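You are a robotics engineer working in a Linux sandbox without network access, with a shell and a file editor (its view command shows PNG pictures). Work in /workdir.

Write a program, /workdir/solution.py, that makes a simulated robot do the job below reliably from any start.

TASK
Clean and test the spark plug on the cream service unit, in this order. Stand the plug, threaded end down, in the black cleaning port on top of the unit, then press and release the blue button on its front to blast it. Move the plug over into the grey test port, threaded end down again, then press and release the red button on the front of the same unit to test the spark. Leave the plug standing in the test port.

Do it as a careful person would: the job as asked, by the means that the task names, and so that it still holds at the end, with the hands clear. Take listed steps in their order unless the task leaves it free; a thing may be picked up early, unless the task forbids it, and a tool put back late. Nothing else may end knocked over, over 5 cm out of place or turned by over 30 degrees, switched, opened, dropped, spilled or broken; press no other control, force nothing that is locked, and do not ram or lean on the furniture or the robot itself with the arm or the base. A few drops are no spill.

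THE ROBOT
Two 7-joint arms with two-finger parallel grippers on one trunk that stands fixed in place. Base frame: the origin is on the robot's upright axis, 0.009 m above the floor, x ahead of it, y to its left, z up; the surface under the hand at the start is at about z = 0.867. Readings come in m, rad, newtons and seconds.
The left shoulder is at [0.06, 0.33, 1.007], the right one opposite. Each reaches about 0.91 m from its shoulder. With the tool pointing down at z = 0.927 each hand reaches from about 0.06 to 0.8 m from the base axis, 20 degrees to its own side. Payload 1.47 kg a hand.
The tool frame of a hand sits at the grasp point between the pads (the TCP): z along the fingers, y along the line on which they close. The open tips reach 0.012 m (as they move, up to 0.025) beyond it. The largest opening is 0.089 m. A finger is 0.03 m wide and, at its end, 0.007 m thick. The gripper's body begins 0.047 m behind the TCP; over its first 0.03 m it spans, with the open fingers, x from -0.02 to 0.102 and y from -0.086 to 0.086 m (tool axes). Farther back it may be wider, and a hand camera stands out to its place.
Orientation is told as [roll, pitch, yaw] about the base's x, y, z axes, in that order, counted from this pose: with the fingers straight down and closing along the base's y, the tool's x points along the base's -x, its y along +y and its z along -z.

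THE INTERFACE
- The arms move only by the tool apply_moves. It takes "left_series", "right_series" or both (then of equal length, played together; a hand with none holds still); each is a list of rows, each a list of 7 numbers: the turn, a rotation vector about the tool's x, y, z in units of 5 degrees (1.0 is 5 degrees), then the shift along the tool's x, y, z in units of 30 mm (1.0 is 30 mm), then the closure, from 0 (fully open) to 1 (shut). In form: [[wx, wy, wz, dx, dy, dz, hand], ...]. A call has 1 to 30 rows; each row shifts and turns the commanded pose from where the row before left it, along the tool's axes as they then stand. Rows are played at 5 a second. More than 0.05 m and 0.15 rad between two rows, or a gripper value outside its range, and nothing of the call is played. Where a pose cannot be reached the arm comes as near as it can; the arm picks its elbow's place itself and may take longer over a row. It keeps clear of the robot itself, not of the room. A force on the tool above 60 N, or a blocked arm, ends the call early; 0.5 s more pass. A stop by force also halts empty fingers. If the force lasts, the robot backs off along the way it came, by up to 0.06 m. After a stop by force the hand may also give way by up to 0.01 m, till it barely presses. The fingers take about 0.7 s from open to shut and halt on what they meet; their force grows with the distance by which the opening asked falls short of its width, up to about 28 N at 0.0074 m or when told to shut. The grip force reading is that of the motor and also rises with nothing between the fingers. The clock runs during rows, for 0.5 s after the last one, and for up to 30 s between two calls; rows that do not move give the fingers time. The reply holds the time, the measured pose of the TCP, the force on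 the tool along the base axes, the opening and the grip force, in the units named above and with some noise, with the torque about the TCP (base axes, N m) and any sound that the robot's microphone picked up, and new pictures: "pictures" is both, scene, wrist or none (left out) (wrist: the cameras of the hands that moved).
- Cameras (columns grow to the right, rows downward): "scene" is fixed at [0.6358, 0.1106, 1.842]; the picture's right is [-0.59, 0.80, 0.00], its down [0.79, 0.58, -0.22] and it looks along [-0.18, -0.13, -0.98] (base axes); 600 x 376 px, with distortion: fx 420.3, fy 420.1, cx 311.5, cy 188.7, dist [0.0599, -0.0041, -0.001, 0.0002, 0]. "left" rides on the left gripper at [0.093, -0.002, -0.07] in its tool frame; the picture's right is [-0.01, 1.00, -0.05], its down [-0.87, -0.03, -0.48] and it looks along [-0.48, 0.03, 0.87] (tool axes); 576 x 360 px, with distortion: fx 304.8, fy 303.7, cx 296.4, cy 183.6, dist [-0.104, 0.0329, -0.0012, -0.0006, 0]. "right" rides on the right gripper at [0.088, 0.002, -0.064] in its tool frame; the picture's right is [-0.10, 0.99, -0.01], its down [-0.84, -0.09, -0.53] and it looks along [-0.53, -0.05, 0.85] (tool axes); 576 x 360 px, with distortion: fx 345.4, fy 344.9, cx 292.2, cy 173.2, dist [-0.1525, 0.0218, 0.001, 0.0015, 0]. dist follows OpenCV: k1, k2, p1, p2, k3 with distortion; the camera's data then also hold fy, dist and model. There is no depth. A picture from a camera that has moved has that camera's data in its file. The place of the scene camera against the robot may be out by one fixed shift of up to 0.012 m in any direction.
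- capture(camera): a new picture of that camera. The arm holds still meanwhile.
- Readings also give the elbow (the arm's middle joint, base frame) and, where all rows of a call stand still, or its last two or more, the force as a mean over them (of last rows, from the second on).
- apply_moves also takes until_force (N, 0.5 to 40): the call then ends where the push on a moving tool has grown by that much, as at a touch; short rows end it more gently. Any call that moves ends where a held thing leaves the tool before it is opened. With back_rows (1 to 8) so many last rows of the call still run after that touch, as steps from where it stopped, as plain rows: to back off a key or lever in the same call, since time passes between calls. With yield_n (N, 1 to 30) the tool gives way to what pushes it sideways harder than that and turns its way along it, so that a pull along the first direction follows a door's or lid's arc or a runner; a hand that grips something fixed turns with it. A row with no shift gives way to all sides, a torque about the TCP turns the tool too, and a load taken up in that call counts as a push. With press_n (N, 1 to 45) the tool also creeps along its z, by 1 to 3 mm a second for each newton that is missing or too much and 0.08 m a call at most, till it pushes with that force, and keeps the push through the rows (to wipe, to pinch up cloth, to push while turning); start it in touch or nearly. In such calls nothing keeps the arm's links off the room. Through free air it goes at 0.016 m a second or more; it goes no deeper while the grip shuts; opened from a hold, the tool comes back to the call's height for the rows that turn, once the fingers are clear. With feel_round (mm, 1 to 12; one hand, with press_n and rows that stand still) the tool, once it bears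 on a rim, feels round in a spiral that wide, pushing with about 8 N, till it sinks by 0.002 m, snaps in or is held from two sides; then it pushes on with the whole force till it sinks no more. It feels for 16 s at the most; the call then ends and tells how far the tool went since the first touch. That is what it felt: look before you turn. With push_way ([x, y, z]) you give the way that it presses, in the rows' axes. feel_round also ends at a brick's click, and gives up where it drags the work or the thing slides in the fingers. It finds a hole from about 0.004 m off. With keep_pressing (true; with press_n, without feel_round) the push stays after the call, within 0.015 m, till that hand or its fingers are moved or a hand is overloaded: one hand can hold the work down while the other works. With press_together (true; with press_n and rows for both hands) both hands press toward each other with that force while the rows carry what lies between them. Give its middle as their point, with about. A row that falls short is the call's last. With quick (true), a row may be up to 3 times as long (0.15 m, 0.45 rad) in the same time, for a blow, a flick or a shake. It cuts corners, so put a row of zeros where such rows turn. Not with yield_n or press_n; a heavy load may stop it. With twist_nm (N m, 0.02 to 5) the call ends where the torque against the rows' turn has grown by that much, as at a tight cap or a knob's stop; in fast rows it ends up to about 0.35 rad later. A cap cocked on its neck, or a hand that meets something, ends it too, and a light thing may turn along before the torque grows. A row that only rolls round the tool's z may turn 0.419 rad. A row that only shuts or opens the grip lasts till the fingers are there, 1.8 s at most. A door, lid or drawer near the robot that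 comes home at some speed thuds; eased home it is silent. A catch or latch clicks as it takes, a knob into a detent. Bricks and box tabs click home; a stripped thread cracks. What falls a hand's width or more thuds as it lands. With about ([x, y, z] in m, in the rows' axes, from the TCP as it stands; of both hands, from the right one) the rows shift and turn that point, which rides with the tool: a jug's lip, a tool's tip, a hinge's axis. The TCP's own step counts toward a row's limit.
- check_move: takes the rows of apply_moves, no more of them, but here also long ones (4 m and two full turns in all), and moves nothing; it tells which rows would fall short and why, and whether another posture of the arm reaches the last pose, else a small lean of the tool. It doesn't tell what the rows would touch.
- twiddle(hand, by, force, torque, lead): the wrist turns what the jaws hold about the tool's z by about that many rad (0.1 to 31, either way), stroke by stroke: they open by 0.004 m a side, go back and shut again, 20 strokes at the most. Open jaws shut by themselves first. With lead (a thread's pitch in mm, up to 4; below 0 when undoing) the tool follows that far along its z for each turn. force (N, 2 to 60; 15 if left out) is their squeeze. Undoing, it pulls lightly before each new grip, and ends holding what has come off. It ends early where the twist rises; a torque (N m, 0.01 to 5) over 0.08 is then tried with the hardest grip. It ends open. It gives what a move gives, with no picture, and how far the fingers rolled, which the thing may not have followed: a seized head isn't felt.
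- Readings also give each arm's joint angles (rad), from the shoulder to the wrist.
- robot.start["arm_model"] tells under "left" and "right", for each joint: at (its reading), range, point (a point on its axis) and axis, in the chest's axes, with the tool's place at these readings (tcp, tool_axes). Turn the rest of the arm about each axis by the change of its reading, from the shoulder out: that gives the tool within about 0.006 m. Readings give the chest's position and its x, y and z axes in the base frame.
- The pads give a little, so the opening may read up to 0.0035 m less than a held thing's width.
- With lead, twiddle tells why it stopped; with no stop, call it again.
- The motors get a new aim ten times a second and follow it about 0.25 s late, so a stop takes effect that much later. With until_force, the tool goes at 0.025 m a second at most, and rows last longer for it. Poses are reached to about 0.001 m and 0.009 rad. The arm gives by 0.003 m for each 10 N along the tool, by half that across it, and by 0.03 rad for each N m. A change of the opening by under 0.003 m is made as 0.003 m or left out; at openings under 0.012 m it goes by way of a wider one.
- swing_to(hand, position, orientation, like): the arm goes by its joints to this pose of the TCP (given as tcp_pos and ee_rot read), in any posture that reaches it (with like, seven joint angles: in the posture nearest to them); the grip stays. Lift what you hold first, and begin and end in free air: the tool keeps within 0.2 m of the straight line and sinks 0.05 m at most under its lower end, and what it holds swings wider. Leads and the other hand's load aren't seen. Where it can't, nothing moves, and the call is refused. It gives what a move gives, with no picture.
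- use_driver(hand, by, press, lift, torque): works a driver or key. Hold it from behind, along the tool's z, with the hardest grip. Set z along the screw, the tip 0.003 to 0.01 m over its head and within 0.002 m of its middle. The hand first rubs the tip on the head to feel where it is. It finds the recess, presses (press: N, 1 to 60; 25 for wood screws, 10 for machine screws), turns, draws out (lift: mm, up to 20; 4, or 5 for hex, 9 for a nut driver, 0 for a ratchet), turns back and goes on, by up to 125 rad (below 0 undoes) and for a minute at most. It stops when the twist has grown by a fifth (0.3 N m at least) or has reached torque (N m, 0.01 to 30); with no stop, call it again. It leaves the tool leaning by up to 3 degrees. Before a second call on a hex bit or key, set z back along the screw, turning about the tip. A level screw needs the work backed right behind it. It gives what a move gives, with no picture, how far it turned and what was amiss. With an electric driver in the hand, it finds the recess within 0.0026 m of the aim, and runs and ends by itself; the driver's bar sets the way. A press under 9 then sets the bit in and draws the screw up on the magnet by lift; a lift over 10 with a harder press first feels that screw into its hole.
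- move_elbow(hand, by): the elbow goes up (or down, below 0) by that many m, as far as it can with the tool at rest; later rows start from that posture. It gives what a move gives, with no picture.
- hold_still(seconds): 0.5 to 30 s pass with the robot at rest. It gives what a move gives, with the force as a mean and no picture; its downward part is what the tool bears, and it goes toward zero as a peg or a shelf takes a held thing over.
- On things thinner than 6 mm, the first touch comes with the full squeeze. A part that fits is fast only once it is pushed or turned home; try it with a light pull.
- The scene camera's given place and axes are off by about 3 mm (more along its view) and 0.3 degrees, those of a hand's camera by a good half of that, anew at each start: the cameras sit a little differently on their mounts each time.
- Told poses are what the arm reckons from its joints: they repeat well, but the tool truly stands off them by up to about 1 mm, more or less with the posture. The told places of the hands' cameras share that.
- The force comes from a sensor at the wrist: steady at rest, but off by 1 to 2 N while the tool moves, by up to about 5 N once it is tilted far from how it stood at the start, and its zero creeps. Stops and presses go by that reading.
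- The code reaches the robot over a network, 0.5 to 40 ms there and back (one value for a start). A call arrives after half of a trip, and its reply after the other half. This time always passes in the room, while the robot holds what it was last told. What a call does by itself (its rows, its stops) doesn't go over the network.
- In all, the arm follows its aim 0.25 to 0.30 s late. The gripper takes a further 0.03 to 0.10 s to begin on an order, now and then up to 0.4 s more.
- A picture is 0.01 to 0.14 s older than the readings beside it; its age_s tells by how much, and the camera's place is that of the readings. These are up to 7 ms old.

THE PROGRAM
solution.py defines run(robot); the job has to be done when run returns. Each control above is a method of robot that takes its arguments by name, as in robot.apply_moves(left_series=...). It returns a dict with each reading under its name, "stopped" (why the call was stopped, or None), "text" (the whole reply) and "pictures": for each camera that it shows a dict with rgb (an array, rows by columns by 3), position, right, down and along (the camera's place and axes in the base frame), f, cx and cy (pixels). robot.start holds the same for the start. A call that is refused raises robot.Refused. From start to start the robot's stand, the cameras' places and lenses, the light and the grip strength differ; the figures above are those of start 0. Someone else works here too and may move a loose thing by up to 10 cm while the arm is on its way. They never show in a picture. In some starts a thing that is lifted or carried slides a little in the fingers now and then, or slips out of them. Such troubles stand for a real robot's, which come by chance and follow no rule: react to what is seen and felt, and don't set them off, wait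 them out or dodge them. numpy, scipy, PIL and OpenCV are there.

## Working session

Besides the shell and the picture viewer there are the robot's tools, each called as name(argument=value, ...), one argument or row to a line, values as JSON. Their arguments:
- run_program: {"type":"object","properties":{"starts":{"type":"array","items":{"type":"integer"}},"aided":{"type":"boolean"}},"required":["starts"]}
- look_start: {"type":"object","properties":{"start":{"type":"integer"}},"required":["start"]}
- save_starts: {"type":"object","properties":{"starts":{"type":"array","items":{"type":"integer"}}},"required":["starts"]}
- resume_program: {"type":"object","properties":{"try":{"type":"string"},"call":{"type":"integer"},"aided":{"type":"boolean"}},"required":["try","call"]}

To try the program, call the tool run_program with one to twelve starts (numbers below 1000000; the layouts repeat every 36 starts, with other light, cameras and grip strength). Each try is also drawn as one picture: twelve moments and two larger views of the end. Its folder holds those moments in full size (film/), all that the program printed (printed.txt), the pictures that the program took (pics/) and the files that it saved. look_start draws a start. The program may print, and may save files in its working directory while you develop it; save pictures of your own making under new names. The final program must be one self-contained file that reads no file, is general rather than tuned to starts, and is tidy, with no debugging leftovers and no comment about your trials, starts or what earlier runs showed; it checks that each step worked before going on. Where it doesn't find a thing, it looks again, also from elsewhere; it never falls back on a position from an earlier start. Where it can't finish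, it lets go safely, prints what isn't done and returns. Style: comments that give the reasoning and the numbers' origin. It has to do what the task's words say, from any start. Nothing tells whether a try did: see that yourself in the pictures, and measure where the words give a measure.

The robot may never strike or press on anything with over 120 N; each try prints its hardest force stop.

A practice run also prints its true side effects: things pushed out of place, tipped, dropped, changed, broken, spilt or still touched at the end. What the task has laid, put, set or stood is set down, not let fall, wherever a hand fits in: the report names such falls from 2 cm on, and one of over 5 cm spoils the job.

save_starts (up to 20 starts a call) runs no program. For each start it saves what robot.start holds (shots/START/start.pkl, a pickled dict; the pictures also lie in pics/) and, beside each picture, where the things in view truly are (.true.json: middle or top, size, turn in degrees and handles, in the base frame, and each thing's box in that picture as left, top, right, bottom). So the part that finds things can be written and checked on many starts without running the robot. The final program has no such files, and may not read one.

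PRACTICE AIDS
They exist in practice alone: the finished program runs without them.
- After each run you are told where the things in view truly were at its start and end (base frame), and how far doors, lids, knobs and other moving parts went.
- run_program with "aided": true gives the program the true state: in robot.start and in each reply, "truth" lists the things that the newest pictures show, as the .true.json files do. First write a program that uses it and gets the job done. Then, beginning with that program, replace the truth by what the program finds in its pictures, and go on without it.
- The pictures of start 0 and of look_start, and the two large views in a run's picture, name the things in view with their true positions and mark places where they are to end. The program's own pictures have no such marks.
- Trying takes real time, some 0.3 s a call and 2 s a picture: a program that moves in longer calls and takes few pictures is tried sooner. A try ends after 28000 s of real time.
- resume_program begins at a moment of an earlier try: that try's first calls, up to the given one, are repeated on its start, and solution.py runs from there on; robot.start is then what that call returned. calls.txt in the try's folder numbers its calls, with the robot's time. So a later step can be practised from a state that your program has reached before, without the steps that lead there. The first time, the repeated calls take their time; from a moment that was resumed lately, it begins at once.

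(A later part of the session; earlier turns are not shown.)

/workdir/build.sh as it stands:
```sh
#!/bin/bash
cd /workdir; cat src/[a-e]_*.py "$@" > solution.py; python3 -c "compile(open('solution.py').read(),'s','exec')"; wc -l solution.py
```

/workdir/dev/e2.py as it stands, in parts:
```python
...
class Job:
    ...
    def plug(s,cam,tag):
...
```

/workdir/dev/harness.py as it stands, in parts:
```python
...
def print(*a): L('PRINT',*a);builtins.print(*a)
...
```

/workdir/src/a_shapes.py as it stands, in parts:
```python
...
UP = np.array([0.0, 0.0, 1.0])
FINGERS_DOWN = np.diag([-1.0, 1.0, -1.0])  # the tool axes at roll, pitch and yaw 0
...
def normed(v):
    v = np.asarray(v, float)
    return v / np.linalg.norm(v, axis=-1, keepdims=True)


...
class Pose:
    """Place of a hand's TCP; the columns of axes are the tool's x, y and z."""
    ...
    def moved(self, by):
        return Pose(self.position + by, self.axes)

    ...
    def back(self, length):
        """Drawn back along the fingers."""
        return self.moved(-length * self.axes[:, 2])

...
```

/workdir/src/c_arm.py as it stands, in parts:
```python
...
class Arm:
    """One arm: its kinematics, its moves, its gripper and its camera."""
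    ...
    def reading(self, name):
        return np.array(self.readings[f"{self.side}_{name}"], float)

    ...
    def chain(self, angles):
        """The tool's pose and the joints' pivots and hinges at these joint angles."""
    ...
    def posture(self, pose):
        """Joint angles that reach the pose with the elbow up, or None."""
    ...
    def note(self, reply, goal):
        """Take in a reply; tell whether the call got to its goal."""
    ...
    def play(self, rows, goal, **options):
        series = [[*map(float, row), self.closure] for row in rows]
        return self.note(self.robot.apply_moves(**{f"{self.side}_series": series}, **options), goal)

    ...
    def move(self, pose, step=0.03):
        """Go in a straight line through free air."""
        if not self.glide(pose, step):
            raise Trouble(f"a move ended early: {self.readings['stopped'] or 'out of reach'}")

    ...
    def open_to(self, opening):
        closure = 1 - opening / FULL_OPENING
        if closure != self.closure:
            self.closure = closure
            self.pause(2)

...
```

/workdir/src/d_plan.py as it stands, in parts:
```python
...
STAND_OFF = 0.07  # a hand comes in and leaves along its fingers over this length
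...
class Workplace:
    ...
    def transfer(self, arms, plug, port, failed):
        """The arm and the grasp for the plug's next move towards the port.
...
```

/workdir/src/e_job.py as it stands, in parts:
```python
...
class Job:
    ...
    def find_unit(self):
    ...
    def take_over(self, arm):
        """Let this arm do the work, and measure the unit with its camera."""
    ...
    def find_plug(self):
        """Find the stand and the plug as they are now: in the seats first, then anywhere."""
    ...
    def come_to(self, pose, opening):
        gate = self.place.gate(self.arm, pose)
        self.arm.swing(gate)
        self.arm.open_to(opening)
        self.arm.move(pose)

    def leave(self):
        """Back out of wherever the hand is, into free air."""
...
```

```bash
cd /workdir && grep -v '^  ' runs/010_start13/log.txt | cut -c1-200; echo; grep -n 'pick_up\|put_down' runs/010_start13/log.txt | cut -c1-220 | head -40; echo ---; grep -n 'pick_up\|put_down' runs/010_start21/log.txt | cut -c1-200 | head -50
```

```text
 pic 0 left 
 pic 1 right 
 pic 2 scene find_unit
ROUGH_UNIT 0.798 Frame [731.8 111.6 974.1] 7.0 0.955  2.2s
 pic 3 left take_over
 pic 4 left take_over
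FIT 0.952 Pose [ 468.6  164.7 1155.8] z [ 82.5 -32.9 -45.9] x [ 42.7 -16.7  88.8]  0.0s
 pic 5 left take_over
 pic 6 left take_over
NEARER_UNIT 0.814 Frame [728.  111.8 977.9] 6.3 0.955  0.3s
FIT 0.841 Frame [728.3 110.7 977.3] 6.0 0.955  0.1s
 pic 7 left take_over
FIT 0.836 Frame [726.6 110.8 979.2] 6.1 0.948  0.2s
 pic 8 left find_plug
 pic 9 left find_plug
FIT 0.901 Frame [549.7 105.8 910.9] -0.4 0.948  0.1s
SEATED_PLUG 0.580 Plug mid [548.8  87.2 920.7] axis [ 2.5 -2.4 99.9]  0.2s
TRANSFER left Pose [542.4  90.1 942.9] z [ 84.2 -41.7 -34.2] x [ 30.6 -15.2  94. ] 0.055  0.1s
 pic 10 left pick_up
REFITTED_PLUG 0.574 Plug mid [549.1  87.4 920.3] axis [  2.3  -1.1 100. ]  0.2s
 pic 11 left pick_up
REFITTED_PLUG 0.558 Plug mid [549.4  87.3 919.7] axis [  0.4   0.4 100. ]  0.4s
SETTING cleaning Pose [ 713.4  173.7 1040.2] z [ 91.4 -21.9 -34.1] x [33.2 -7.9 94. ]  0.0s
 pic 12 left put_down
HELD_PLUG 0.530 Plug mid [ 720.4  172.8 1070.1] axis [  0.1   0.1 100. ]  0.7s
SETTING cleaning Pose [ 713.3  172.9 1038.2] z [ 91.4 -21.9 -34.1] x [33.2 -7.9 94. ]  0.0s
 pic 13 left find_plug
 pic 14 left find_plug
FIT 0.957 Frame [549.6 106.1 911. ] -0.5 0.948  0.1s
SEATED_PLUG 0.585 Plug mid [ 718.8  171.2 1017.4] axis [  1.7   1.2 100. ]  0.5s
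PRESSING Pose [590.7 158.3 929.5] z [ 55.6   5.9 -82.9] x [ 10.6 -99.4   0. ]  0.1s
 pic 15 left press
 pic 16 left press
 pic 17 left press
 pic 18 left find_plug
 pic 19 left find_plug
FIT 0.956 Frame [549.7 106.2 911.3] -0.5 0.948  0.1s
SEATED_PLUG 0.564 Plug mid [ 718.4  171.4 1017.7] axis [ 3.7 -0.6 99.9]  0.4s
 pic 20 left find_plug
 pic 21 left find_plug
FIT 0.957 Frame [549.6 105.9 911. ] -0.6 0.948  0.1s
SEATED_PLUG 0.591 Plug mid [ 718.6  171.1 1017.6] axis [  2.8   0.1 100. ]  0.4s
TRANSFER left Pose [ 711.6  173.  1039.8] z [ 91.3 -22.1 -34.2] x [33.2 -8.  94. ] 0.055  0.1s
 pic 22 left pick_up
REFITTED_PLUG 0.822 Plug mid [ 720.   171.2 1017.4] axis [  1.3  -0.1 100. ]  0.2s
 pic 23 left pick_up
REFITTED_PLUG 0.827 Plug mid [ 720.6  171.2 1017. ] axis [  0.6   0.3 100. ]  0.3s
SETTING test Pose [ 725.9   52.5 1040.3] z [ 86.9 -36.2 -33.7] x [ 31.1 -12.9  94.2]  0.0s
 pic 24 left put_down
HELD_PLUG 0.319 Plug mid [ 733.5   50.5 1058.4] axis [  0.2   0.4 100. ]  0.8s
SETTING test Pose [ 725.6   51.8 1049.8] z [ 86.9 -36.2 -33.7] x [ 31.1 -12.9  94.2]  0.0s
 pic 25 left find_plug
 pic 26 left find_plug
FIT 0.956 Frame [549.6 106.1 911.4] -0.5 0.948  0.1s
 pic 27 left find_plug/searching_views
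 pic 28 left find_plug/searching_views
 pic 29 left find_plug/searching_views
 pic 30 left find_plug/searching_views
 pic 31 scene find_plug/searching_views
FIT 0.927 Frame [550.2 105.8 908.4] -0.5 0.948  0.3s
LOOSE_PLUG 0.470 Plug mid [ 710.5   54.7 1005.5] axis [-93.1  35.2 -10. ]  20.4s
PRINT Trying again: the plug is not to be seen.
 pic 32 left find_plug
 pic 33 left find_plug
FIT 0.956 Frame [549.6 106.  911.1] -0.5 0.948  0.1s
 pic 34 left find_plug/searching_views
 pic 35 left find_plug/searching_views
 pic 36 left find_plug/searching_views
 pic 37 left find_plug/searching_views
 pic 38 scene find_plug/searching_views
FIT 0.925 Frame [550.2 105.6 909.3] -0.5 0.948  0.3s
LOOSE_PLUG 0.738 Plug mid [ 695.5   60.4 1002.5] axis [ 79.7 -33.7  50.1]  19.6s
TRANSFER left Pose [ 701.6   57.9 1031.6] z [ 25.5 -10.8 -96.1] x [ 88.5 -37.4  27.7] 0.032  0.1s
 pic 39 left pick_up
REFITTED_PLUG 0.614 Plug mid [ 695.9   60.1 1002.2] axis [ 80.1 -33.6  49.5]  0.2s
 pic 40 left pick_up
REFITTED_PLUG 0.571 Plug mid [ 695.9   60.2 1003. ] axis [ 80.4 -33.6  49.1]  0.6s
SETTING test Pose [ 714.5   57.2 1037.4] z [ 89.8 -37.4 -23. ] x [21.2 -8.8 97.3]  0.0s
 pic 41 left put_down
HELD_PLUG 0.610 Plug mid [ 733.2   49.3 1069. ] axis [  0.3  -0.2 100. ]  0.8s
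SETTING test Pose [ 714.4   57.  1036.9] z [ 89.8 -37.4 -23. ] x [21.2 -8.8 97.3]  0.0s
 pic 42 left find_plug
 pic 43 left find_plug
FIT 0.957 Frame [549.8 105.9 910.5] -0.5 0.948  0.1s
SEATED_PLUG 0.549 Plug mid [ 732.7   50.4 1017.2] axis [ -0.3  -0.4 100. ]  0.4s
PRESSING Pose [603.8  35.7 925.7] z [ 55.6   5.9 -82.9] x [-10.6  99.4   0. ]  0.2s
 pic 44 left press
 pic 45 left press
 pic 46 left press
 pic 47 left find_plug
 pic 48 left find_plug
FIT 0.956 Frame [549.7 106.  910.8] -0.5 0.948  0.1s
SEATED_PLUG 0.520 Plug mid [ 732.5   50.3 1017.2] axis [ 3.2 -0.9 99.9]  0.4s
PRINT The plug is cleaned and tested, and stands in the test port.

28:  swing l pick_up t25.9 [ 483.6  118.9 1118.2] F [0.6 0.4 0.3] w89.0 q [ 0.4 -0.5  0.   2.8 -0.  -0.3  0. ]  
29:  apply l pick_up t27.2 [ 483.4  119.9 1118.2] F [0.6 0.3 0.2] w54.7 q [ 0.5 -0.5  0.   2.8 -0.  -0.3  0. ]  
30:  apply l pick_up t29.1 [483.2 119.  967.4] F [0.5 0.  0.4] w54.7 q [ 0.4  0.   0.   2.9  0.  -1.  -0. ]  
31: pic 10 left pick_up
33:  apply l pick_up/touch t31.6 [517.6 103.2 952.9] F [0.  0.3 0.6] w54.7 q [ 0.4  0.2  0.   2.7  0.  -1.  -0. ]  
34: pic 11 left pick_up
36:  apply l pick_up/touch t33.4 [533.   95.7 946.2] F [0.  0.4 0.2] w54.7 q [ 0.4  0.2  0.   2.7  0.  -1.  -0. ]  
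37:  apply l pick_up/touch t35.5 [543.4  90.6 942.3] F [0.3 0.3 0.4] w54.7 q [ 0.4  0.3  0.   2.6  0.  -1.  -0. ]  
38:  apply l pick_up t36.8 [543.4  90.5 942.3] F [0.3 0.3 0.3] w10.9 q [ 0.4  0.3  0.   2.6  0.  -1.  -0. ]  
39:  apply l pick_up t38.2 [542.4  91.1 992.1] F [ 0.4  0.3 -0.1] w10.9 q [ 0.4  0.1  0.   2.7  0.  -0.8 -0. ]  
41:  apply l put_down/carry t39.8 [ 542.9   90.8 1091. ] F [ 0.2 -0.1 -0.3] w10.9 q [ 0.4 -0.2  0.   2.6 -0.  -0.5  0. ]  
42:  apply l put_down/carry t42.3 [ 713.6  173.7 1090.7] F [0.3 0.4 0.1] w10.9 q [ 0.3  0.2 -0.1  2.1 -0.1 -0.4  0.1]  
43: pic 12 left put_down
46:  apply l put_down t44.0 [ 713.2  173.  1081.3] F [0.1 0.3 0.2] w10.9 q [ 0.3  0.2 -0.1  2.1 -0.1 -0.4  0.1]  
47:  apply l put_down/touch t48.0 [ 713.6  172.9 1039.5] F [0.4 0.3 0.7] w10.9 q [ 0.3  0.3 -0.1  2.2 -0.1 -0.5  0.1]  ["stopped in row 17 (left hand): the force on the tool changed by as much as was asked; the commanded
48:  apply l put_down t49.1 [ 713.6  172.9 1039.4] F [0.2 0.5 0.4] w35.2 q [ 0.3  0.3 -0.1  2.2 -0.1 -0.5  0.1]  
49:  apply l put_down/leave t50.4 [ 649.3  188.6 1063. ] F [0.3 0.3 0. ] w35.2 q [ 0.3  0.1 -0.1  2.4 -0.  -0.5  0. ]  
50:  apply l put_down/leave t51.8 [ 551.5  211.3 1117.4] F [0.  0.3 0.6] w35.2 q [ 0.3 -0.4 -0.   2.7  0.1 -0.4 -0.1]  
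94:  swing l pick_up t99.7 [ 550.5  211.5 1117.6] F [0.1 0.1 0.3] w89.0 q [ 0.2 -0.4  0.   2.7 -0.  -0.4  0. ]  
95:  apply l pick_up t101.0 [ 550.5  211.6 1117.7] F [0.  0.1 0.3] w54.7 q [ 0.2 -0.4  0.   2.7 -0.  -0.4  0. ]  
96:  apply l pick_up t102.4 [ 647.6  187.9 1063.8] F [0.2 0.2 0.7] w54.7 q [ 0.2  0.1  0.   2.4  0.  -0.5  0. ]  
97: pic 22 left pick_up
99:  apply l pick_up/touch t104.9 [ 685.5  179.  1050.3] F [0.  0.1 0.3] w54.7 q [ 0.2  0.2  0.   2.3  0.  -0.6 -0. ]  
100: pic 23 left pick_up
102:  apply l pick_up/touch t106.6 [ 702.2  174.8 1043.5] F [0.2 0.2 0.1] w54.7 q [ 0.2  0.3  0.   2.2  0.  -0.5 -0. ]  
103:  apply l pick_up/touch t108.8 [ 713.1  172.8 1039.7] F [0.1 0.3 0.2] w54.7 q [ 0.2  0.3  0.   2.2  0.  -0.5 -0. ]  
104:  apply l pick_up t110.1 [ 713.   172.8 1039.8] F [0.2 0.3 0.2] w10.9 q [ 0.2  0.3  0.   2.2  0.  -0.5 -0. ]  
105:  apply l pick_up t111.4 [ 713.1  172.8 1089.9] F [ 0.1  0.  -0.2] w8.3 q [ 0.2  0.2  0.   2.1  0.  -0.4 -0. ]  
107:  apply l put_down/carry t112.2 [ 713.   172.7 1090.5] F [ 0.1  0.2 -0.5] w8.3 q [ 0.2  0.2  0.   2.1  0.  -0.4 -0. ]  
108:  apply l put_down/carry t114.1 [ 726.    53.  1090.7] F [-0.1  0.9 -0.1] w5.1 q [ 0.4  0.4  0.1  1.9  0.  -0.4 -0. ]  
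109: pic 24 left put_down
112:  apply l put_down t115.8 [ 725.3   52.1 1092.5] F [-0.1  0.3 -0.3] w5.1 q [ 0.4  0.4  0.1  1.9  0.  -0.4 -0.1]  
113:  apply l put_down/touch t117.7 [ 725.2   51.1 1078.9] F [0.4 0.  0.9] w5.1 q [ 0.4  0.4  0.1  1.9  0.  -0.4 -0.1]  ["stopped in row 7 (left hand): the force on the tool changed by as much as was asked; the commanded
114:  apply l put_down/feel_round t127.4 [ 721.    49.3 1035.4] F [-0.3  0.2  1.2] w5.1 q [ 0.4  0.4  0.   2.   0.1 -0.4 -0.1]  ['the left tool went since the first touch: [-0.0039, -0.0019, -0.0435]', 'stopped in row 3 
115:  apply l put_down t129.2 [ 721.    49.2 1035.4] F [0.1 0.  0.3] w34.9 q [ 0.4  0.4  0.   2.   0.1 -0.4 -0.1]  
116:  apply l put_down/leave t130.5 [ 661.    74.  1061.4] F [0.2 0.  0.2] w34.9 q [ 0.4  0.2  0.   2.2  0.1 -0.4 -0.1]  
117:  apply l put_down/leave t132.1 [ 551.1  120.6 1113.6] F [-0.1  0.   0.4] w34.9 q [ 0.4 -0.3  0.   2.6  0.  -0.3 -0. ]  
159:  swing l pick_up t211.6 [ 555.9  118.3 1104.6] F [0.8 0.  0.6] w88.3 q [ 0.4 -0.   0.   1.7 -0.   1.1  0. ]  
160:  apply l pick_up t212.9 [ 555.6  119.3 1104.1] F [ 0.2 -0.1  0. ] w32.3 q [ 0.4 -0.   0.   1.8  0.   1.1 -0. ]  
161:  apply l pick_up t215.2 [ 683.6   65.7 1099.7] F [ 0.3 -0.1  0. ] w32.3 q [ 0.4  0.5  0.   1.  -0.   1.3  0. ]  
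---
28:  swing l pick_up t27.8 [ 519.3   66.9 1085.7] F [-1.1 -0.6  0.1] w88.8 q [ 0.5 -0.2  0.   2.6 -0.  -0.5  0. ]  
29:  apply l pick_up t29.2 [ 519.4   67.1 1085.7] F [-0.8 -0.5 -0.1] w54.7 q [ 0.5 -0.2  0.   2.6 -0.  -0.5  0. ]  
30:  apply l pick_up t30.7 [519.4  67.3 937.3] F [-0.5 -0.6 -0.4] w54.7 q [ 0.5  0.3  0.   2.7  0.  -1.  -0. ]  
31: pic 10 left pick_up
33:  apply l pick_up/touch t33.3 [553.1  47.  922.8] F [-0.7 -0.9 -0.5] w54.7 q [ 0.5  0.4  0.   2.5  0.  -1.  -0. ]  
34: pic 11 left pick_up
36:  apply l pick_up/touch t35.2 [569.2  37.8 914.2] F [-0.9 -0.6  0. ] w54.7 q [ 0.5  0.5  0.   2.5  0.  -1.  -0. ]  
37:  apply l pick_up/touch t37.4 [579.1  31.8 909.9] F [-0.7 -0.6 -0.3] w54.7 q [ 0.5  0.5  0.   2.4  0.  -1.  -0. ]  
38:  apply l pick_up t38.7 [579.1  31.8 910. ] F [-0.6 -0.7 -0.2] w10.3 q [ 0.5  0.5  0.   2.4  0.  -1.  -0. ]  
39:  apply l pick_up t40.1 [578.5  32.1 959.4] F [-0.6 -0.7 -0.8] w10.3 q [ 0.5  0.3  0.   2.4  0.  -0.9 -0. ]  
41:  apply l put_down/carry t41.7 [ 579.    31.8 1055.7] F [-0.7 -0.7 -0.6] w10.3 q [ 0.5  0.1  0.   2.4  0.  -0.6 -0. ]  
42:  apply l put_down/carry t44.2 [ 737.1  108.6 1055.6] F [-0.8 -0.3 -0.4] w10.3 q [ 0.3  0.4 -0.   2.  -0.  -0.5  0. ]  
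43: pic 12 left put_down
46:  apply l put_down t46.0 [ 737.   108.7 1046.8] F [-0.5 -0.5 -0.4] w10.3 q [ 0.3  0.4 -0.   2.  -0.  -0.5  0. ]  
47:  apply l put_down/touch t50.0 [ 737.3  108.6 1004.4] F [-0.7 -0.8  0.6] w10.3 q [ 0.3  0.5 -0.   2.  -0.  -0.6  0. ]  ["stopped in row 18 (left hand): the force on the tool changed by as much as w
48:  apply l put_down t51.4 [ 737.3  108.5 1004.4] F [-0.6 -0.7  0.1] w34.7 q [ 0.3  0.5 -0.   2.  -0.  -0.6  0. ]  
49:  apply l put_down/leave t52.7 [ 674.4  129.1 1027.3] F [-0.7 -0.7  0. ] w34.7 q [ 0.3  0.3 -0.   2.3 -0.  -0.6  0. ]  
50:  apply l put_down/leave t54.2 [ 579.5  159.4 1085.6] F [-0.7 -0.5  0. ] w34.7 q [ 0.4 -0.2 -0.   2.6  0.  -0.5 -0. ]  
97:  swing l pick_up t104.0 [ 575.8  160.4 1085.6] F [-0.6 -0.9  0.1] w88.8 q [ 0.3 -0.2  0.   2.6 -0.  -0.5  0. ]  
98:  apply l pick_up t105.3 [ 575.8  160.4 1085.6] F [-0.5 -0.5  0.2] w54.7 q [ 0.3 -0.2  0.   2.6 -0.  -0.5  0. ]  
99:  apply l pick_up t106.7 [ 671.5  129.3 1030.9] F [-0.6 -0.6  0.2] w54.7 q [ 0.3  0.3  0.   2.3 -0.  -0.6  0. ]  
100: pic 22 left pick_up
102:  apply l pick_up/touch t109.3 [ 709.2  117.8 1017.3] F [-0.6 -0.7 -0.2] w54.7 q [ 0.3  0.4  0.   2.1 -0.  -0.6  0. ]  
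103: pic 23 left pick_up
105:  apply l pick_up/touch t111.3 [ 727.6  112.2 1008.4] F [-0.8 -0.7  0.1] w54.7 q [ 0.3  0.5  0.   2.  -0.  -0.6  0. ]  
106:  apply l pick_up/touch t113.4 [ 738.2  108.2 1003.7] F [-0.7 -0.6  0.2] w54.7 q [ 0.3  0.5  0.   2.  -0.  -0.6 -0. ]  
107:  apply l pick_up t114.8 [ 738.2  108.4 1004.5] F [-0.6 -0.7  0. ] w10.3 q [ 0.3  0.5  0.   2.  -0.  -0.6 -0. ]  
108:  apply l pick_up t116.2 [ 738.3  108.3 1054. ] F [-0.7 -0.5 -0.5] w10.3 q [ 0.3  0.4  0.   2.  -0.  -0.5 -0. ]  
110:  apply l put_down/carry t116.9 [ 738.3  108.3 1056.2] F [-0.6 -0.5 -0.3] w10.3 q [ 0.3  0.4  0.   2.  -0.  -0.4 -0. ]  
111:  apply l put_down/carry t118.7 [ 747.7   -6.2 1056.5] F [-0.7 -0.5 -0.4] w10.3 q [ 0.4  0.5  0.   1.7  0.  -0.4 -0. ]  
112: pic 24 left put_down
115:  apply l put_down t120.4 [ 747.1   -8.  1047.6] F [-0.5 -0.8 -0.4] w10.3 q [ 0.4  0.6  0.   1.7  0.  -0.4 -0. ]  
116:  apply l put_down/touch t123.9 [ 747.1   -7.3 1014.7] F [-0.3 -0.7  0.5] w10.3 q [ 0.4  0.6  0.   1.7  0.  -0.5 -0. ]  ["stopped in row 15 (left hand): the force on the tool changed by as much as
117:  apply l put_down/feel_round t127.5 [ 747.4   -8.3 1004.4] F [-0.7 -0.6  0.5] w10.3 q [ 0.4  0.6  0.   1.7  0.  -0.5 -0. ]  ['the left tool went since the first touch: [0.0003, -0.0011, -0.0101]'
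118:  apply l put_down t128.6 [ 747.5   -8.3 1004.4] F [-0.6 -0.7  0. ] w34.7 q [ 0.4  0.6  0.   1.7  0.  -0.5 -0. ]  
119:  apply l put_down/leave t130.0 [ 687.8   21.1 1026.1] F [-0.7 -0.7 -0.1] w34.7 q [ 0.4  0.4  0.   2.   0.  -0.6 -0. ]  
120:  apply l put_down/leave t131.7 [ 579.9   73.7 1088.9] F [-0.4 -0.8  0.1] w34.7 q [ 0.4 -0.   0.1  2.5 -0.  -0.5  0. ]  
```

```bash
cd /workdir && cat dev/mont.py dev/data.py dev/hid.py; sed -n 105,116p runs/010_start13/log.txt | cut -c1-700; python3 dev/mont.py runs/010_start13 12 23 24 25 27 39
```

```text
import sys,pickle,cv2,numpy as np
def mont(ims,out,cols=3):
    H=max(i.shape[0] for i in ims);W=max(i.shape[1] for i in ims)
    ims=[np.pad(i,((0,H-i.shape[0]),(0,W-i.shape[1]),(0,0))) for i in ims]
    while len(ims)%cols: ims.append(ims[0]*0)
    cv2.imwrite(out,np.vstack([np.hstack(ims[i:i+cols]) for i in range(0,len(ims),cols)])[:,:,::-1])
if __name__=='__main__':
    S=pickle.load(open(sys.argv[1]+'/shots.pkl','rb'))
    idx=[int(x) for x in sys.argv[2:]] or range(len(S))
    mont([cv2.putText(S[i]['pic']['rgb'].copy(),f"{i} {S[i]['cam']} {S[i]['tag']}",(5,18),0,0.6,(255,255,0),2) for i in idx],'pics/m.png')
import pickle,glob,numpy as np,re
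np.set_printoptions(precision=1,suppress=True,linewidth=200)
from scipy.spatial.transform import Rotation as Rot
def aided():
    rs={}
    for r in sorted(glob.glob('runs/00[456]_start*')): rs[int(r.split('start')[1])]=r
    return [(s,rs[s]) for s in sorted(rs)]
def load(r): return pickle.load(open(r+'/shots.pkl','rb'))
def tr(sh): return {t['name']:t for t in sh['truth']}
def true_unit(S,Frame):
    T={}
    for sh in S[::-1]: T.update(tr(sh))
    c=np.array(T['plug cleaning port']['top']);t=np.array(T['plug test port']['top'])
    b=np.array(T['plug blast button']['handles'][0]);r=np.array(T['spark test button']['handles'][0])
    from scipy.optimize import least_squares
    M=[(0,.065,0),(0,-.065,0),(-.113,.065,-.07),(-.113,-.065,-.074)]
    x=least_squares(lambda x:(Frame(x[:3],x[3],x[4]).world(M)-[c,t,b,r]).ravel(),np.r_[c,0,1]).x
    return Frame(x[:3],x[3],x[4]),T
def toolpose(sh,h=None):
    h=h or sh['cam'];st=sh['state']
    return np.array(st[h+'_tcp_pos']),Rot.from_euler('xyz',st[h+'_ee_rot']).as_matrix()@np.diag([-1,1,-1])
def hview(sh):
    v=View(sh['pic'])
    if sh['cam']!='scene':
        p,R=toolpose(sh);w=sh['state'][sh['cam']+'_width']
        tip=np.sqrt(0.055**2-(w/2-0.009)**2)-0.0305
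        for sg in (-1,1):
            c=np.array([(x,sg*y,tip-s) for x in(-.016,.016) for s in (-0.001,0.05) for y in (w/2,w/2+0.008+0.5*s)])
            v.hide(p+c@R.T)
    return v
  apply l pick_up t111.4 [ 713.1  172.8 1089.9] F [ 0.1  0.  -0.2] w8.3 q [ 0.2  0.2  0.   2.1  0.  -0.4 -0. ]  
SETTING test Pose [ 725.9   52.5 1040.3] z [ 86.9 -36.2 -33.7] x [ 31.1 -12.9  94.2]  0.0s
  apply l put_down/carry t112.2 [ 713.   172.7 1090.5] F [ 0.1  0.2 -0.5] w8.3 q [ 0.2  0.2  0.   2.1  0.  -0.4 -0. ]  
  apply l put_down/carry t114.1 [ 726.    53.  1090.7] F [-0.1  0.9 -0.1] w5.1 q [ 0.4  0.4  0.1  1.9  0.  -0.4 -0. ]  
 pic 24 left put_down
HELD_PLUG 0.319 Plug mid [ 733.5   50.5 1058.4] axis [  0.2   0.4 100. ]  0.8s
SETTING test Pose [ 725.6   51.8 1049.8] z [ 86.9 -36.2 -33.7] x [ 31.1 -12.9  94.2]  0.0s
  apply l put_down t115.8 [ 725.3   52.1 1092.5] F [-0.1  0.3 -0.3] w5.1 q [ 0.4  0.4  0.1  1.9  0.  -0.4 -0.1]  
  apply l put_down/touch t117.7 [ 725.2   51.1 1078.9] F [0.4 0.  0.9] w5.1 q [ 0.4  0.4  0.1  1.9  0.  -0.4 -0.1]  ["stopped in row 7 (left hand): the force on the tool changed by as much as was asked; the commanded pose now lies on the row's line, as far along as the tool got"]
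  apply l put_down/feel_round t127.4 [ 721.    49.3 1035.4] F [-0.3  0.2  1.2] w5.1 q [ 0.4  0.4  0.   2.   0.1 -0.4 -0.1]  ['the left tool went since the first touch: [-0.0039, -0.0019, -0.0435]', 'stopped in row 3 (left hand): it sank and bears again, or is held from two sides; the commanded pose is now the measured one']
  apply l put_down t129.2 [ 721.    49.2 1035.4] F [0.1 0.  0.3] w34.9 q [ 0.4  0.4  0.   2.   0.1 -0.4 -0.1]  
  apply l put_down/leave t130.5 [ 661.    74.  1061.4] F [0.2 0.  0.2] w34.9 q [ 0.4  0.2  0.   2.2  0.1 -0.4 -0.1]  
```

View /workdir/pics/m.png

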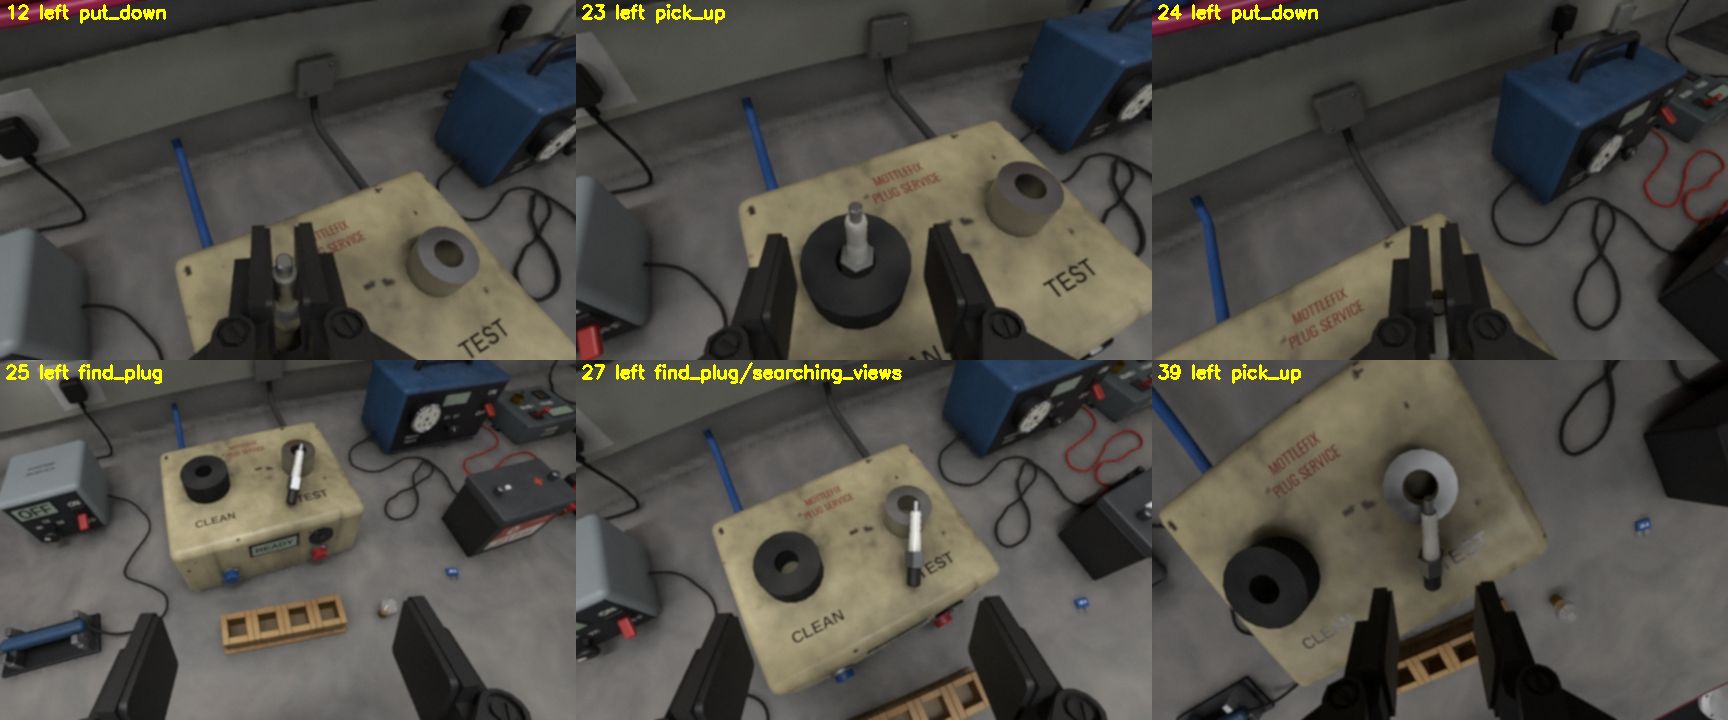

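```bash
cd /workdir && grep -n -m1 -B22 -A4 REFUSED runs/009_start5/log.txt | cut -c1-330; cat dev/t8.py dev/t9.py
```

```text
99- pic 25 left find_plug/searching_views
100-  swing l find_plug/searching_views t142.2 [ 560.2  228.7 1240.2] F [-0.5 -0.2  0.1] w88.5 q [ 0.2 -0.4  0.   2.   0.   0.7 -0. ]  
101- pic 26 left find_plug/searching_views
102-  swing l find_plug/searching_views t144.9 [ 359.9  396.  1324.2] F [-0.4 -0.3 -0.2] w88.5 q [-0.2 -0.5 -0.1  1.6  0.1  1.7 -0.2]  
103- pic 27 scene find_plug/searching_views
104-FIT 0.879 Frame [702.3 215.6 997.3] -15.1 1.062  0.4s
105-LOOSE_PLUG 0.719 Plug mid [752.2  67.9 966.4] axis [-31.3 -95.   -1.2] err [ 0.2 -1.1 -0.6] tilt 90 19.4s
106-TRANSFER left Pose [746.6  78.9 991.3] z [ 43.9  14.3 -88.7] x [-73.2 -51.6 -44.6] 0.046  27.5s
107-  swing l pick_up t177.8 [ 678.5   83.2 1207.1] F [-0.2  0.   0. ] w88.5 q [ 0.5  0.6 -0.1  0.6 -0.3  1.6 -2.1]  
108-  apply l pick_up t179.1 [ 678.5   83.6 1207.5] F [-0.4 -0.1 -0.1] w46.5 q [ 0.5  0.6 -0.1  0.6 -0.3  1.6 -2.1]  
109-  apply l pick_up t181.0 [ 715.7   68.5 1053.7] F [-0.6  0.  -0.1] w46.5 q [ 0.5  0.6 -0.1  1.2 -0.3  1.1 -2. ]  
110- pic 28 left pick_up
111-REFITTED_PLUG 0.628 Plug mid [753.3  70.  965.4] axis [-36.  -93.3   2.9] err [ 1.3  1.  -1.6] tilt 90 0.3s
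112-  apply l pick_up/touch t183.7 [ 733.7   76.2 1017.3] F [-0.3  0.   0.1] w46.5 q [ 0.5  0.6 -0.1  1.2 -0.3  1.  -2. ]  
113- pic 29 left pick_up
114-REFITTED_PLUG 0.573 Plug mid [750.2  68.6 968.4] axis [-37.9 -92.4   5.3] err [-1.8 -0.4  1.4] tilt 90 0.7s
115-  apply l pick_up/touch t185.6 [ 738.4   78.3 1004.5] F [-0.5 -0.2 -0.1] w46.5 q [ 0.5  0.6 -0.1  1.2 -0.3  1.  -2. ]  
116-  apply l pick_up/touch t188.3 [745.5  80.3 989.9] F [-0.6 -0.2  0.1] w46.5 q [ 0.5  0.7 -0.1  1.2 -0.3  0.9 -2. ]  
117-  apply l pick_up t189.7 [745.8  79.9 993.7] F [-0.3 -0.4  3.9] w16.8 q [ 0.5  0.7 -0.1  1.2 -0.3  0.9 -2. ]  
118-  apply l pick_up t191.0 [ 745.6   80.5 1040. ] F [-0.5 -0.2 -0.6] w16.8 q [ 0.5  0.7 -0.1  1.  -0.3  1.1 -2. ]  
119-SETTING bench Pose [598.1 208.2 993.9] z [ -1.4 -43.  -90.3] x [  3.   90.2 -43.1]  0.2s
120-  apply l put_down/carry/carry t193.7 [ 689.   101.3 1208.2] F [-0.6  0.  -0.3] w16.8 q [ 0.5  0.6 -0.1  0.6 -0.3  1.6 -2.2]  
121:REFUSED swing_to it found no way there; nothing moved
122-  apply l put_down/carry/carry t197.9 [ 631.6  167.4 1203.8] F [-0.5 -0.1 -0.6] w16.8 q [-0.5  1.3  2.4  1.2 -1.5  1.9 -3.1]  
123-PRINT Trying again: a move ended early: out of reach.
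124-SETTING bench Pose [598.1 208.2 993.9] z [ -1.4 -43.  -90.3] x [  3.   90.2 -43.1]  0.2s
125-REFUSED swing_to it found no way there; nothing moved
import sys,time,os;sys.path.insert(0,'dev')
from data import *
import cam
from mont import mont
exec(''.join(open(f).read() for f in sorted(glob.glob('src/[a-c]_*.py'))))
A=[];B=[];C=[]
for s,r in aided():
    S=load(r);sh=S[1];P=Pose(*toolpose(sh));w=sh['state'][sh['cam']+'_width'];v=cam.View(sh['pic']);v.rgb=(255*(v.rgb/255)**0.6).astype(np.uint8)
    x,y,z=P.axes.T
    A.append(v.ortho(P.world([0,w/2,0]),z,-x,(-.03,.03),(-.025,.025),0.00014))
    B.append(v.ortho(P.world([0.015,w/2,0]),y,-z,(-.03,.03),(-.025,.025),0.00014))
    if s in(1,9):
        u=v.px(P.world([0,w/2,0])).astype(int);C.append(cv2.resize(v.rgb[u[1]-75:u[1]+35,u[0]-65:u[0]+65],None,fx=3.2,fy=3.2,interpolation=cv2.INTER_CUBIC))
g=lambda a:cam.grid(a.astype(np.uint8),(-.03,.03),(-.025,.025),0.00014,0.005)
mont([g(np.mean(A,0)),g(A[1]),g(A[9]),C[0],g(np.mean(B,0)),g(B[1]),g(B[9]),C[1]],'pics/m.png',4)
import sys,time,os;sys.path.insert(0,'dev')
from data import *
exec(''.join(open(f).read() for f in sorted(glob.glob('src/[a-c]_*.py')))+open('dev/hid.py').read())
G=np.array([.009,-.0125,.011,.0522,.0444])
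def fingers_outline(pose,_v):
    a,b,c,d,e=G
    E=(((-.009,e,a),(.011,e,a),(0,0,1)),((b,e,-.012),(b,e,.006),(-1,0,0)),((.015,d-.0045,c),(.015,d-.001,c),(0,0,1)),((.015,d,-.004),(.015,d,.009),(0,1,0)))
    P=np.concatenate([line(*pose.world(ed[:2]),pose.axes@ed[2],10) for sd in(-1,1) for ed in np.array(E)*[1,sd,1]])
    return P,np.ones(len(P),bool)
C=pickle.load(open('dev/frames.pkl','rb'));D=[]
for s,r in aided():
    S=load(r);U,T=true_unit(S,Frame);P=Pose(*toolpose(S[1]));v=View(S[1]['pic']);t=np.arange(-.008,.0081,.0008)
    _,p=best_shift(fingers_outline,P,[v],lattice(t,t,t),2);q,p=fit(fingers_outline,p,[v],[.002,.002,.002,0,0],(4,3,2));D.append([s,S[:4],U,P,v,p])
def tot():
    t=0
    for s,S,U,P,v,p in D:
        _,pl,n=drawn(fingers_outline,p,v);st,us=contrast(fingers_outline,v,v.project(pl)[None],n);t+=st.sum()/us.sum()
    return t/24
for it in range(3):
    for i in range(4):
        g=G[i];r=[]
        for e in np.arange(-8,9)*1e-4: G[i]=g+e;r.append((tot(),G[i]))
        G[i]=max(r)[1]
    for d in D: d[5]=fit(fingers_outline,d[5],[d[4]],[.002,.002,.002,0,0],(3,2))[1]
    print(G*1000,tot())
E0=[];E1=[];O=[]
for s,S,U,P,v,p in D:
    off=(p.position-P.position)@P.axes;V=[hview(x) for x in S[1:4]]
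    for w,x in zip(V,S[1:4]): w.position=w.position-toolpose(x)[1]@off
    u0=Frame(*C[s][0]);q,u=fit(unit_outline,u0.changed(np.r_[-P.axes@off,0,0]),V,[.02,.02,.02,.05,.02],(4,2))
    E0.append((u0.origin-U.origin)*1000);E1.append((u.origin-U.origin)*1000);O.append(off*1000)
    print(s,'%.2f'%scores(fingers_outline,p,[v],np.zeros((1,3)))[0],off*1000,E0[-1],E1[-1],S[1]['state'][S[1]['cam']+'_width'])
print(np.mean(O,0),np.mean(E0,0),np.std(E0,0),np.mean(E1,0),np.std(E1,0))
```

```bash
cd /workdir && grep -n '19[0-9]\.[0-9]' runs/009_start5/calls.txt | cut -c1-300 | head; grep -c . runs/009_start5/calls.txt; grep -h REFUSED runs/0*/log.txt | sort | uniq -c; grep -l REFUSED runs/0*/log.txt; sed -n 1,40p dev/t7.py
```

```text
92:92 191.0 s apply_moves
93:93 193.7 s apply_moves
94:94 197.9 s apply_moves
95:95 198.9 s apply_moves
112
     13 REFUSED swing_to it found no way there; nothing moved
runs/009_start5/log.txt
import sys,time,os;sys.path.insert(0,'dev')
from data import *
exec(open('src/a_shapes.py').read()+open('src/b_vision.py').read()+open('dev/hid.py').read())
C=pickle.load(open('dev/frames.pkl','rb'));rng=np.random.default_rng(0)
for s,r in aided():
    S=load(r);t=time.time()
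    u,st=[Frame(*x) for x in C[s]]
    seats=[st.world([0,y,-SEAT_DEPTH]) for y in POCKET_Y]+[u.world([0,y,0]) for y in PORT_Y.values()]
    o=f'{s}'
    for i,sh in enumerate(S):
        if sh['tag']=='pre' and sh['cam']==S[1]['cam'] and S[i+5]['state'][sh['cam']+'_width']>0.005:
            c=np.array(tr(sh)['used spark plug']['centre']);seat=min(seats,key=lambda x:distance(x[:2],c[:2]));V=[hview(x) for x in S[i:i+2]]
            _,p=refitted_plug(V[:1],Plug(seat,UP,u.scale));q,p=refitted_plug(V,p)
            h=Pose(*toolpose(S[i+3])).taking(p);P=Pose(*toolpose(S[i+5]));v=View(S[i+5]['pic'])
            for sl,tu in ((0,0),(rng.uniform(0,.008),rng.uniform(-.25,.25))):
                h0=Plug(h.foot*[1,0,1]+sl*h.axis,h.axis*[1,0,1],h.scale);Rr=Rotation.from_rotvec([0,tu,0]);pv=h0.foot-(h0.foot@h0.axis)*h0.axis
                h0=Plug(pv+Rr.apply(h0.foot-pv),Rr.apply(h0.axis),h.scale)
                q,g=held_plug(v,P,P.carrying(h0));d=g.at(.019)-P.carrying(h).at(.019);y=P.axes[:,1]
                o+=f' {q:.2f} {np.array([d@np.cross(UP,y),d@y,d[2]])*1000}'
        if sh['tag']=='pressed' and sh['cam']==S[1]['cam']:
            D=[display_text(View(x['pic']),u) for x in S[i-2:i+1]];o+=' <%.2f %.2f>'%(likeness(D[1],D[0]),likeness(D[1],D[2]))
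    print(o)
```

```bash
cd /workdir && cat > dev/x1.py <<'EOF'

def _run(robot):
    arm=Arm(robot,'left');arm.closure=1.0
    z=normed([-1.4,-43,-90.3]);x=normed([3,90.2,-43.1]);y=normed(np.cross(z,x));x=np.cross(y,z)
    pose=Pose([.598,.208,1.21],np.column_stack([x,y,z]));q=arm.posture(pose);builtins.print('goal',q,'now',arm.reading('joint angles'),'hinge7.z',arm.chain(q)[2][6]@z, arm.limits)
    ang=Rotation.from_matrix(pose.axes@FINGERS_DOWN).as_euler('xyz').tolist()
    def sw(p,ang,q,n):
        try: r=robot.swing_to(hand='left',position=list(p),orientation=ang,**({'like':list(q)} if q is not None else {}));arm.note(r,None);builtins.print(n,'ok',r['left_joint angles']);return True
        except robot.Refused as e: builtins.print(n,e)
    if sw(pose.position,ang,q,'like'): return
    for i in range(4):
        d=(q[6]-arm.reading('joint angles')[6])/(4-i)*np.sign(arm.chain(q)[2][6]@z);n=int(abs(d)/0.2)+1
        arm.play([[0,0,np.degrees(d/n)/5,0,0,0]]*n,None);builtins.print(arm.reading('joint angles'),arm.reading('width'))
        if sw(pose.position,ang,q,'rolled %d'%i): return
EOF
./build.sh dev/harness.py dev/x1.py
```

```text
1362 solution.py
```

resume_program(
  try="009_start5",
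  call=93,
  aided=true,
)

```text
start 5: the program ran to its end; ended at 202 s after 10 calls; force stops 0; side effects: plug worn is still touched; plug worn does not stay where it was left; picture: runs/011_start5/film.png
truly, at the start (base frame, m): used spark plug middle [0.696, 0.196, 1.009], turned 105.0 degrees; plug cleaning port top [0.907, 0.274, 1.075], turned -92.0 degrees; plug blast button middle [0.793, 0.277, 1.0], slid to -0.0 (shut 0.0, open 0.005); plug test port top [0.903, 0.136, 1.075], turned -92.0 degrees; spark test button middle [0.789, 0.139, 0.996], slid to -0.0 (shut 0.0, open 0.005)
truly, at the end (base frame, m): used spark plug middle [0.596, 0.21, 1.184], turned 10.0 degrees; plug cleaning port top [0.907, 0.274, 1.075], turned -92.0 degrees; plug blast button middle [0.793, 0.277, 1.0], slid to -0.0 (shut 0.0, open 0.005); plug test port top [0.903, 0.136, 1.075], turned -92.0 degrees; spark test button middle [0.789, 0.139, 0.996], slid to -0.0 (shut 0.0, open 0.005); spark plug stand middle [0.702, 0.216, 0.978], turned -105.0 degrees; fuse middle [0.708, 0.062, 0.961], turned -115.0 degrees; tail light bulb middle [0.652, -0.021, 0.983], turned -96.0 degrees; black charging clamp middle [0.727, -0.037, 0.992], turned -75.0 degrees; socket drawer middle [0.565, 0.04, 0.815], slid to 0.0 (shut 0.0, open 0.441); soldering iron lead middle [0.895, 0.417, 0.965]
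truly, parts that move: plug blast button slides from 0 (shut) to 5 (open) mm: -0 at the start, -0 to -0 on the way, -0 at the end; spark test button slides from 0 (shut) to 5 (open) mm: -0 at the start, -0 to -0 on the way, -0 at the end; soldering station switch turns from 0 (shut) to 50 (open) degrees: -0 at the start, -0 to -0 on the way, -0 at the end; socket drawer slides from 0 (shut) to 441 (open) mm: 0 at the start, 0 to 0 on the way, 0 at the end; soldering heat dial turns from 0 (shut) to 120 (open) degrees: 0 at the start, 0 to 0 on the way, 0 at the end
goal [-0.1  0.4  0.1  0.9  0.4  1.8  1.7] now [ 0.5  0.6 -0.1  0.6 -0.3  1.6 -2.2] hinge7.z -0.9999999999868263 [[-3.1 -2.  -3.1 -0.1 -3.1 -1.7 -3.1]
 [ 3.1  2.1  3.1  3.2  3.1  3.1  3.1]]
like it found no way there; nothing moved
[ 0.5  0.7 -0.2  0.6 -0.2  1.6 -1.2] 0.0168
rolled 0 it found no way there; nothing moved
[ 0.6  0.7 -0.3  0.6 -0.1  1.6 -0.3] 0.0168
rolled 1 it found no way there; nothing moved
[ 0.6  0.7 -0.4  0.6 -0.   1.6  0.7] 0.0168
rolled 2 it found no way there; nothing moved
[ 0.7  0.7 -0.5  0.6  0.   1.5  1.7] 0.0168
rolled 3 ok [-0.042, 0.393, 0.091, 0.892, 0.424, 1.833, 1.695]
```

```bash
cd /workdir && cat > dev/x2.py <<'EOF'

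def _run(robot):
    job=Job(robot);job.find_unit();job.take_over(job.arms[0]);plug=job.find_plug();arm=job.arm
    _,g=job.place.transfer([arm],plug,'cleaning',[])
    job.come_to(g.pose.back(STAND_OFF),0.03);arm.move(g.pose);o=[]
    for dz in range(-6,44,2):
        arm.move(g.pose.moved(dz*UP/1000));arm.open_to(0);o.append((dz,round(float(arm.reading('width'))*1000,1)));arm.open_to(0.025)
    builtins.print(plug.scale,o);job.leave()
EOF
./build.sh dev/harness.py dev/x2.py
```

```text
1356 solution.py
```

run_program(
  starts=[13,5],
  aided=true,
)

```text
start 13: the program ran to its end; ended at 112 s after 100 calls; force stops 0; side effects: none; picture: runs/012_start13/film.png
truly, at the start (base frame, m): used spark plug middle [0.55, 0.087, 0.92], turned -5.0 degrees; plug cleaning port top [0.72, 0.172, 0.978], turned -84.0 degrees; plug blast button middle [0.618, 0.162, 0.912], slid to -0.0 (shut 0.0, open 0.005); plug test port top [0.733, 0.049, 0.978], turned -84.0 degrees; spark test button middle [0.631, 0.038, 0.908], slid to -0.0 (shut 0.0, open 0.005); spark plug stand middle [0.55, 0.106, 0.892], turned -91.0 degrees; socket middle [0.352, 0.398, 0.888], turned -84.0 degrees; tail light bulb middle [0.539, -0.03, 0.896], turned -70.0 degrees
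truly, at the end (base frame, m): used spark plug middle [0.549, 0.086, 0.92], turned -3.0 degrees; plug cleaning port top [0.72, 0.172, 0.978], turned -84.0 degrees; plug blast button middle [0.618, 0.162, 0.912], slid to -0.0 (shut 0.0, open 0.005); plug test port top [0.733, 0.049, 0.978], turned -84.0 degrees; spark test button middle [0.631, 0.038, 0.908], slid to -0.0 (shut 0.0, open 0.005); spark plug stand middle [0.55, 0.106, 0.892], turned -91.0 degrees; tail light bulb middle [0.539, -0.03, 0.896], turned -70.0 degrees; soldering iron lead middle [0.685, 0.307, 0.88]; soldering iron middle [0.577, 0.449, 0.911], turned -84.0 degrees; fuse middle [0.573, -0.158, 0.876], turned -101.0 degrees; socket middle [0.352, 0.398, 0.888], turned -84.0 degrees; soldering iron rest middle [0.58, 0.421, 0.895], turned -84.0 degrees; soldering station switch middle [0.75, 0.379, 0.919], turned to -0.0 degrees (shut 0.0, open 50.0); M8 nut middle [0.905, 0.15, 1.157], turned -76.0 degrees; socket drawer middle [0.442, -0.077, 0.745], slid to 0.0 (shut 0.0, open 0.397); M8 washer middle [0.92, 0.064, 1.155], turned -61.0 degrees
truly, parts that move: plug blast button slides from 0 (shut) to 5 (open) mm: -0 at the start, -0 to -0 on the way, -0 at the end; spark test button slides from 0 (shut) to 5 (open) mm: -0 at the start, -0 to -0 on the way, -0 at the end; soldering station switch turns from 0 (shut) to 50 (open) degrees: -0 at the start, -0 to -0 on the way, -0 at the end; soldering heat dial turns from 0 (shut) to 120 (open) degrees: 0 at the start, 0 to 0 on the way, 0 at the end; socket drawer slides from 0 (shut) to 397 (open) mm: 0 at the start, 0 to 0 on the way, 0 at the end
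0.9478080716957523 [(-6, 10.9), (-4, 10.9), (-2, 10.9), (0, 10.2), (2, 10.2), (4, 10.2), (6, 10.2), (8, 9.9), (10, 9.9), (12, 9.9), (14, 9.9), (16, 9.6), (18, 9.6), (20, 9.6), (22, 9.3), (24, 8.3), (26, 5.8), (28, 5.8), (30, 5.8), (32, 5.8), (34, 0.0), (36, 0.0), (38, 0.0), (40, 0.0), (42, 0.0)]

start 5: the program ran to its end; ended at 117 s after 100 calls; force stops 0; side effects: none; picture: runs/012_start5/film.png
truly, at the start (base frame, m): used spark plug middle [0.696, 0.196, 1.009], turned 105.0 degrees; plug cleaning port top [0.907, 0.274, 1.075], turned -92.0 degrees; plug blast button middle [0.793, 0.277, 1.0], slid to -0.0 (shut 0.0, open 0.005); plug test port top [0.903, 0.136, 1.075], turned -92.0 degrees; spark test button middle [0.789, 0.139, 0.996], slid to -0.0 (shut 0.0, open 0.005)
truly, at the end (base frame, m): used spark plug middle [0.695, 0.197, 1.009], turned 103.0 degrees; plug cleaning port top [0.907, 0.274, 1.075], turned -92.0 degrees; plug blast button middle [0.793, 0.277, 1.0], slid to -0.0 (shut 0.0, open 0.005); plug test port top [0.903, 0.136, 1.075], turned -92.0 degrees; spark test button middle [0.789, 0.139, 0.996], slid to -0.0 (shut 0.0, open 0.005); spark plug stand middle [0.702, 0.216, 0.978], turned -105.0 degrees; fuse middle [0.715, 0.057, 0.961], turned -120.0 degrees; tail light bulb middle [0.652, -0.021, 0.983], turned -96.0 degrees; black charging clamp middle [0.727, -0.037, 0.992], turned -75.0 degrees; soldering iron lead middle [0.895, 0.417, 0.965]; socket drawer middle [0.565, 0.04, 0.815], slid to 0.0 (shut 0.0, open 0.441); socket middle [0.534, 0.576, 0.975], turned -92.0 degrees; soldering iron middle [0.789, 0.599, 0.999], turned -92.0 degrees
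truly, parts that move: plug blast button slides from 0 (shut) to 5 (open) mm: -0 at the start, -0 to -0 on the way, -0 at the end; spark test button slides from 0 (shut) to 5 (open) mm: -0 at the start, -0 to -0 on the way, -0 at the end; soldering station switch turns from 0 (shut) to 50 (open) degrees: -0 at the start, -0 to -0 on the way, -0 at the end; socket drawer slides from 0 (shut) to 441 (open) mm: 0 at the start, 0 to 0 on the way, 0 at the end
1.0509480988206403 [(-6, 12.0), (-4, 11.7), (-2, 11.7), (0, 11.7), (2, 11.7), (4, 11.1), (6, 11.1), (8, 11.1), (10, 11.1), (12, 11.1), (14, 10.8), (16, 10.8), (18, 10.8), (20, 10.8), (22, 10.5), (24, 10.5), (26, 9.6), (28, 6.0), (30, 6.0), (32, 6.0), (34, 6.0), (36, 6.0), (38, 0.0), (40, 0.0), (42, 0.0)]
```

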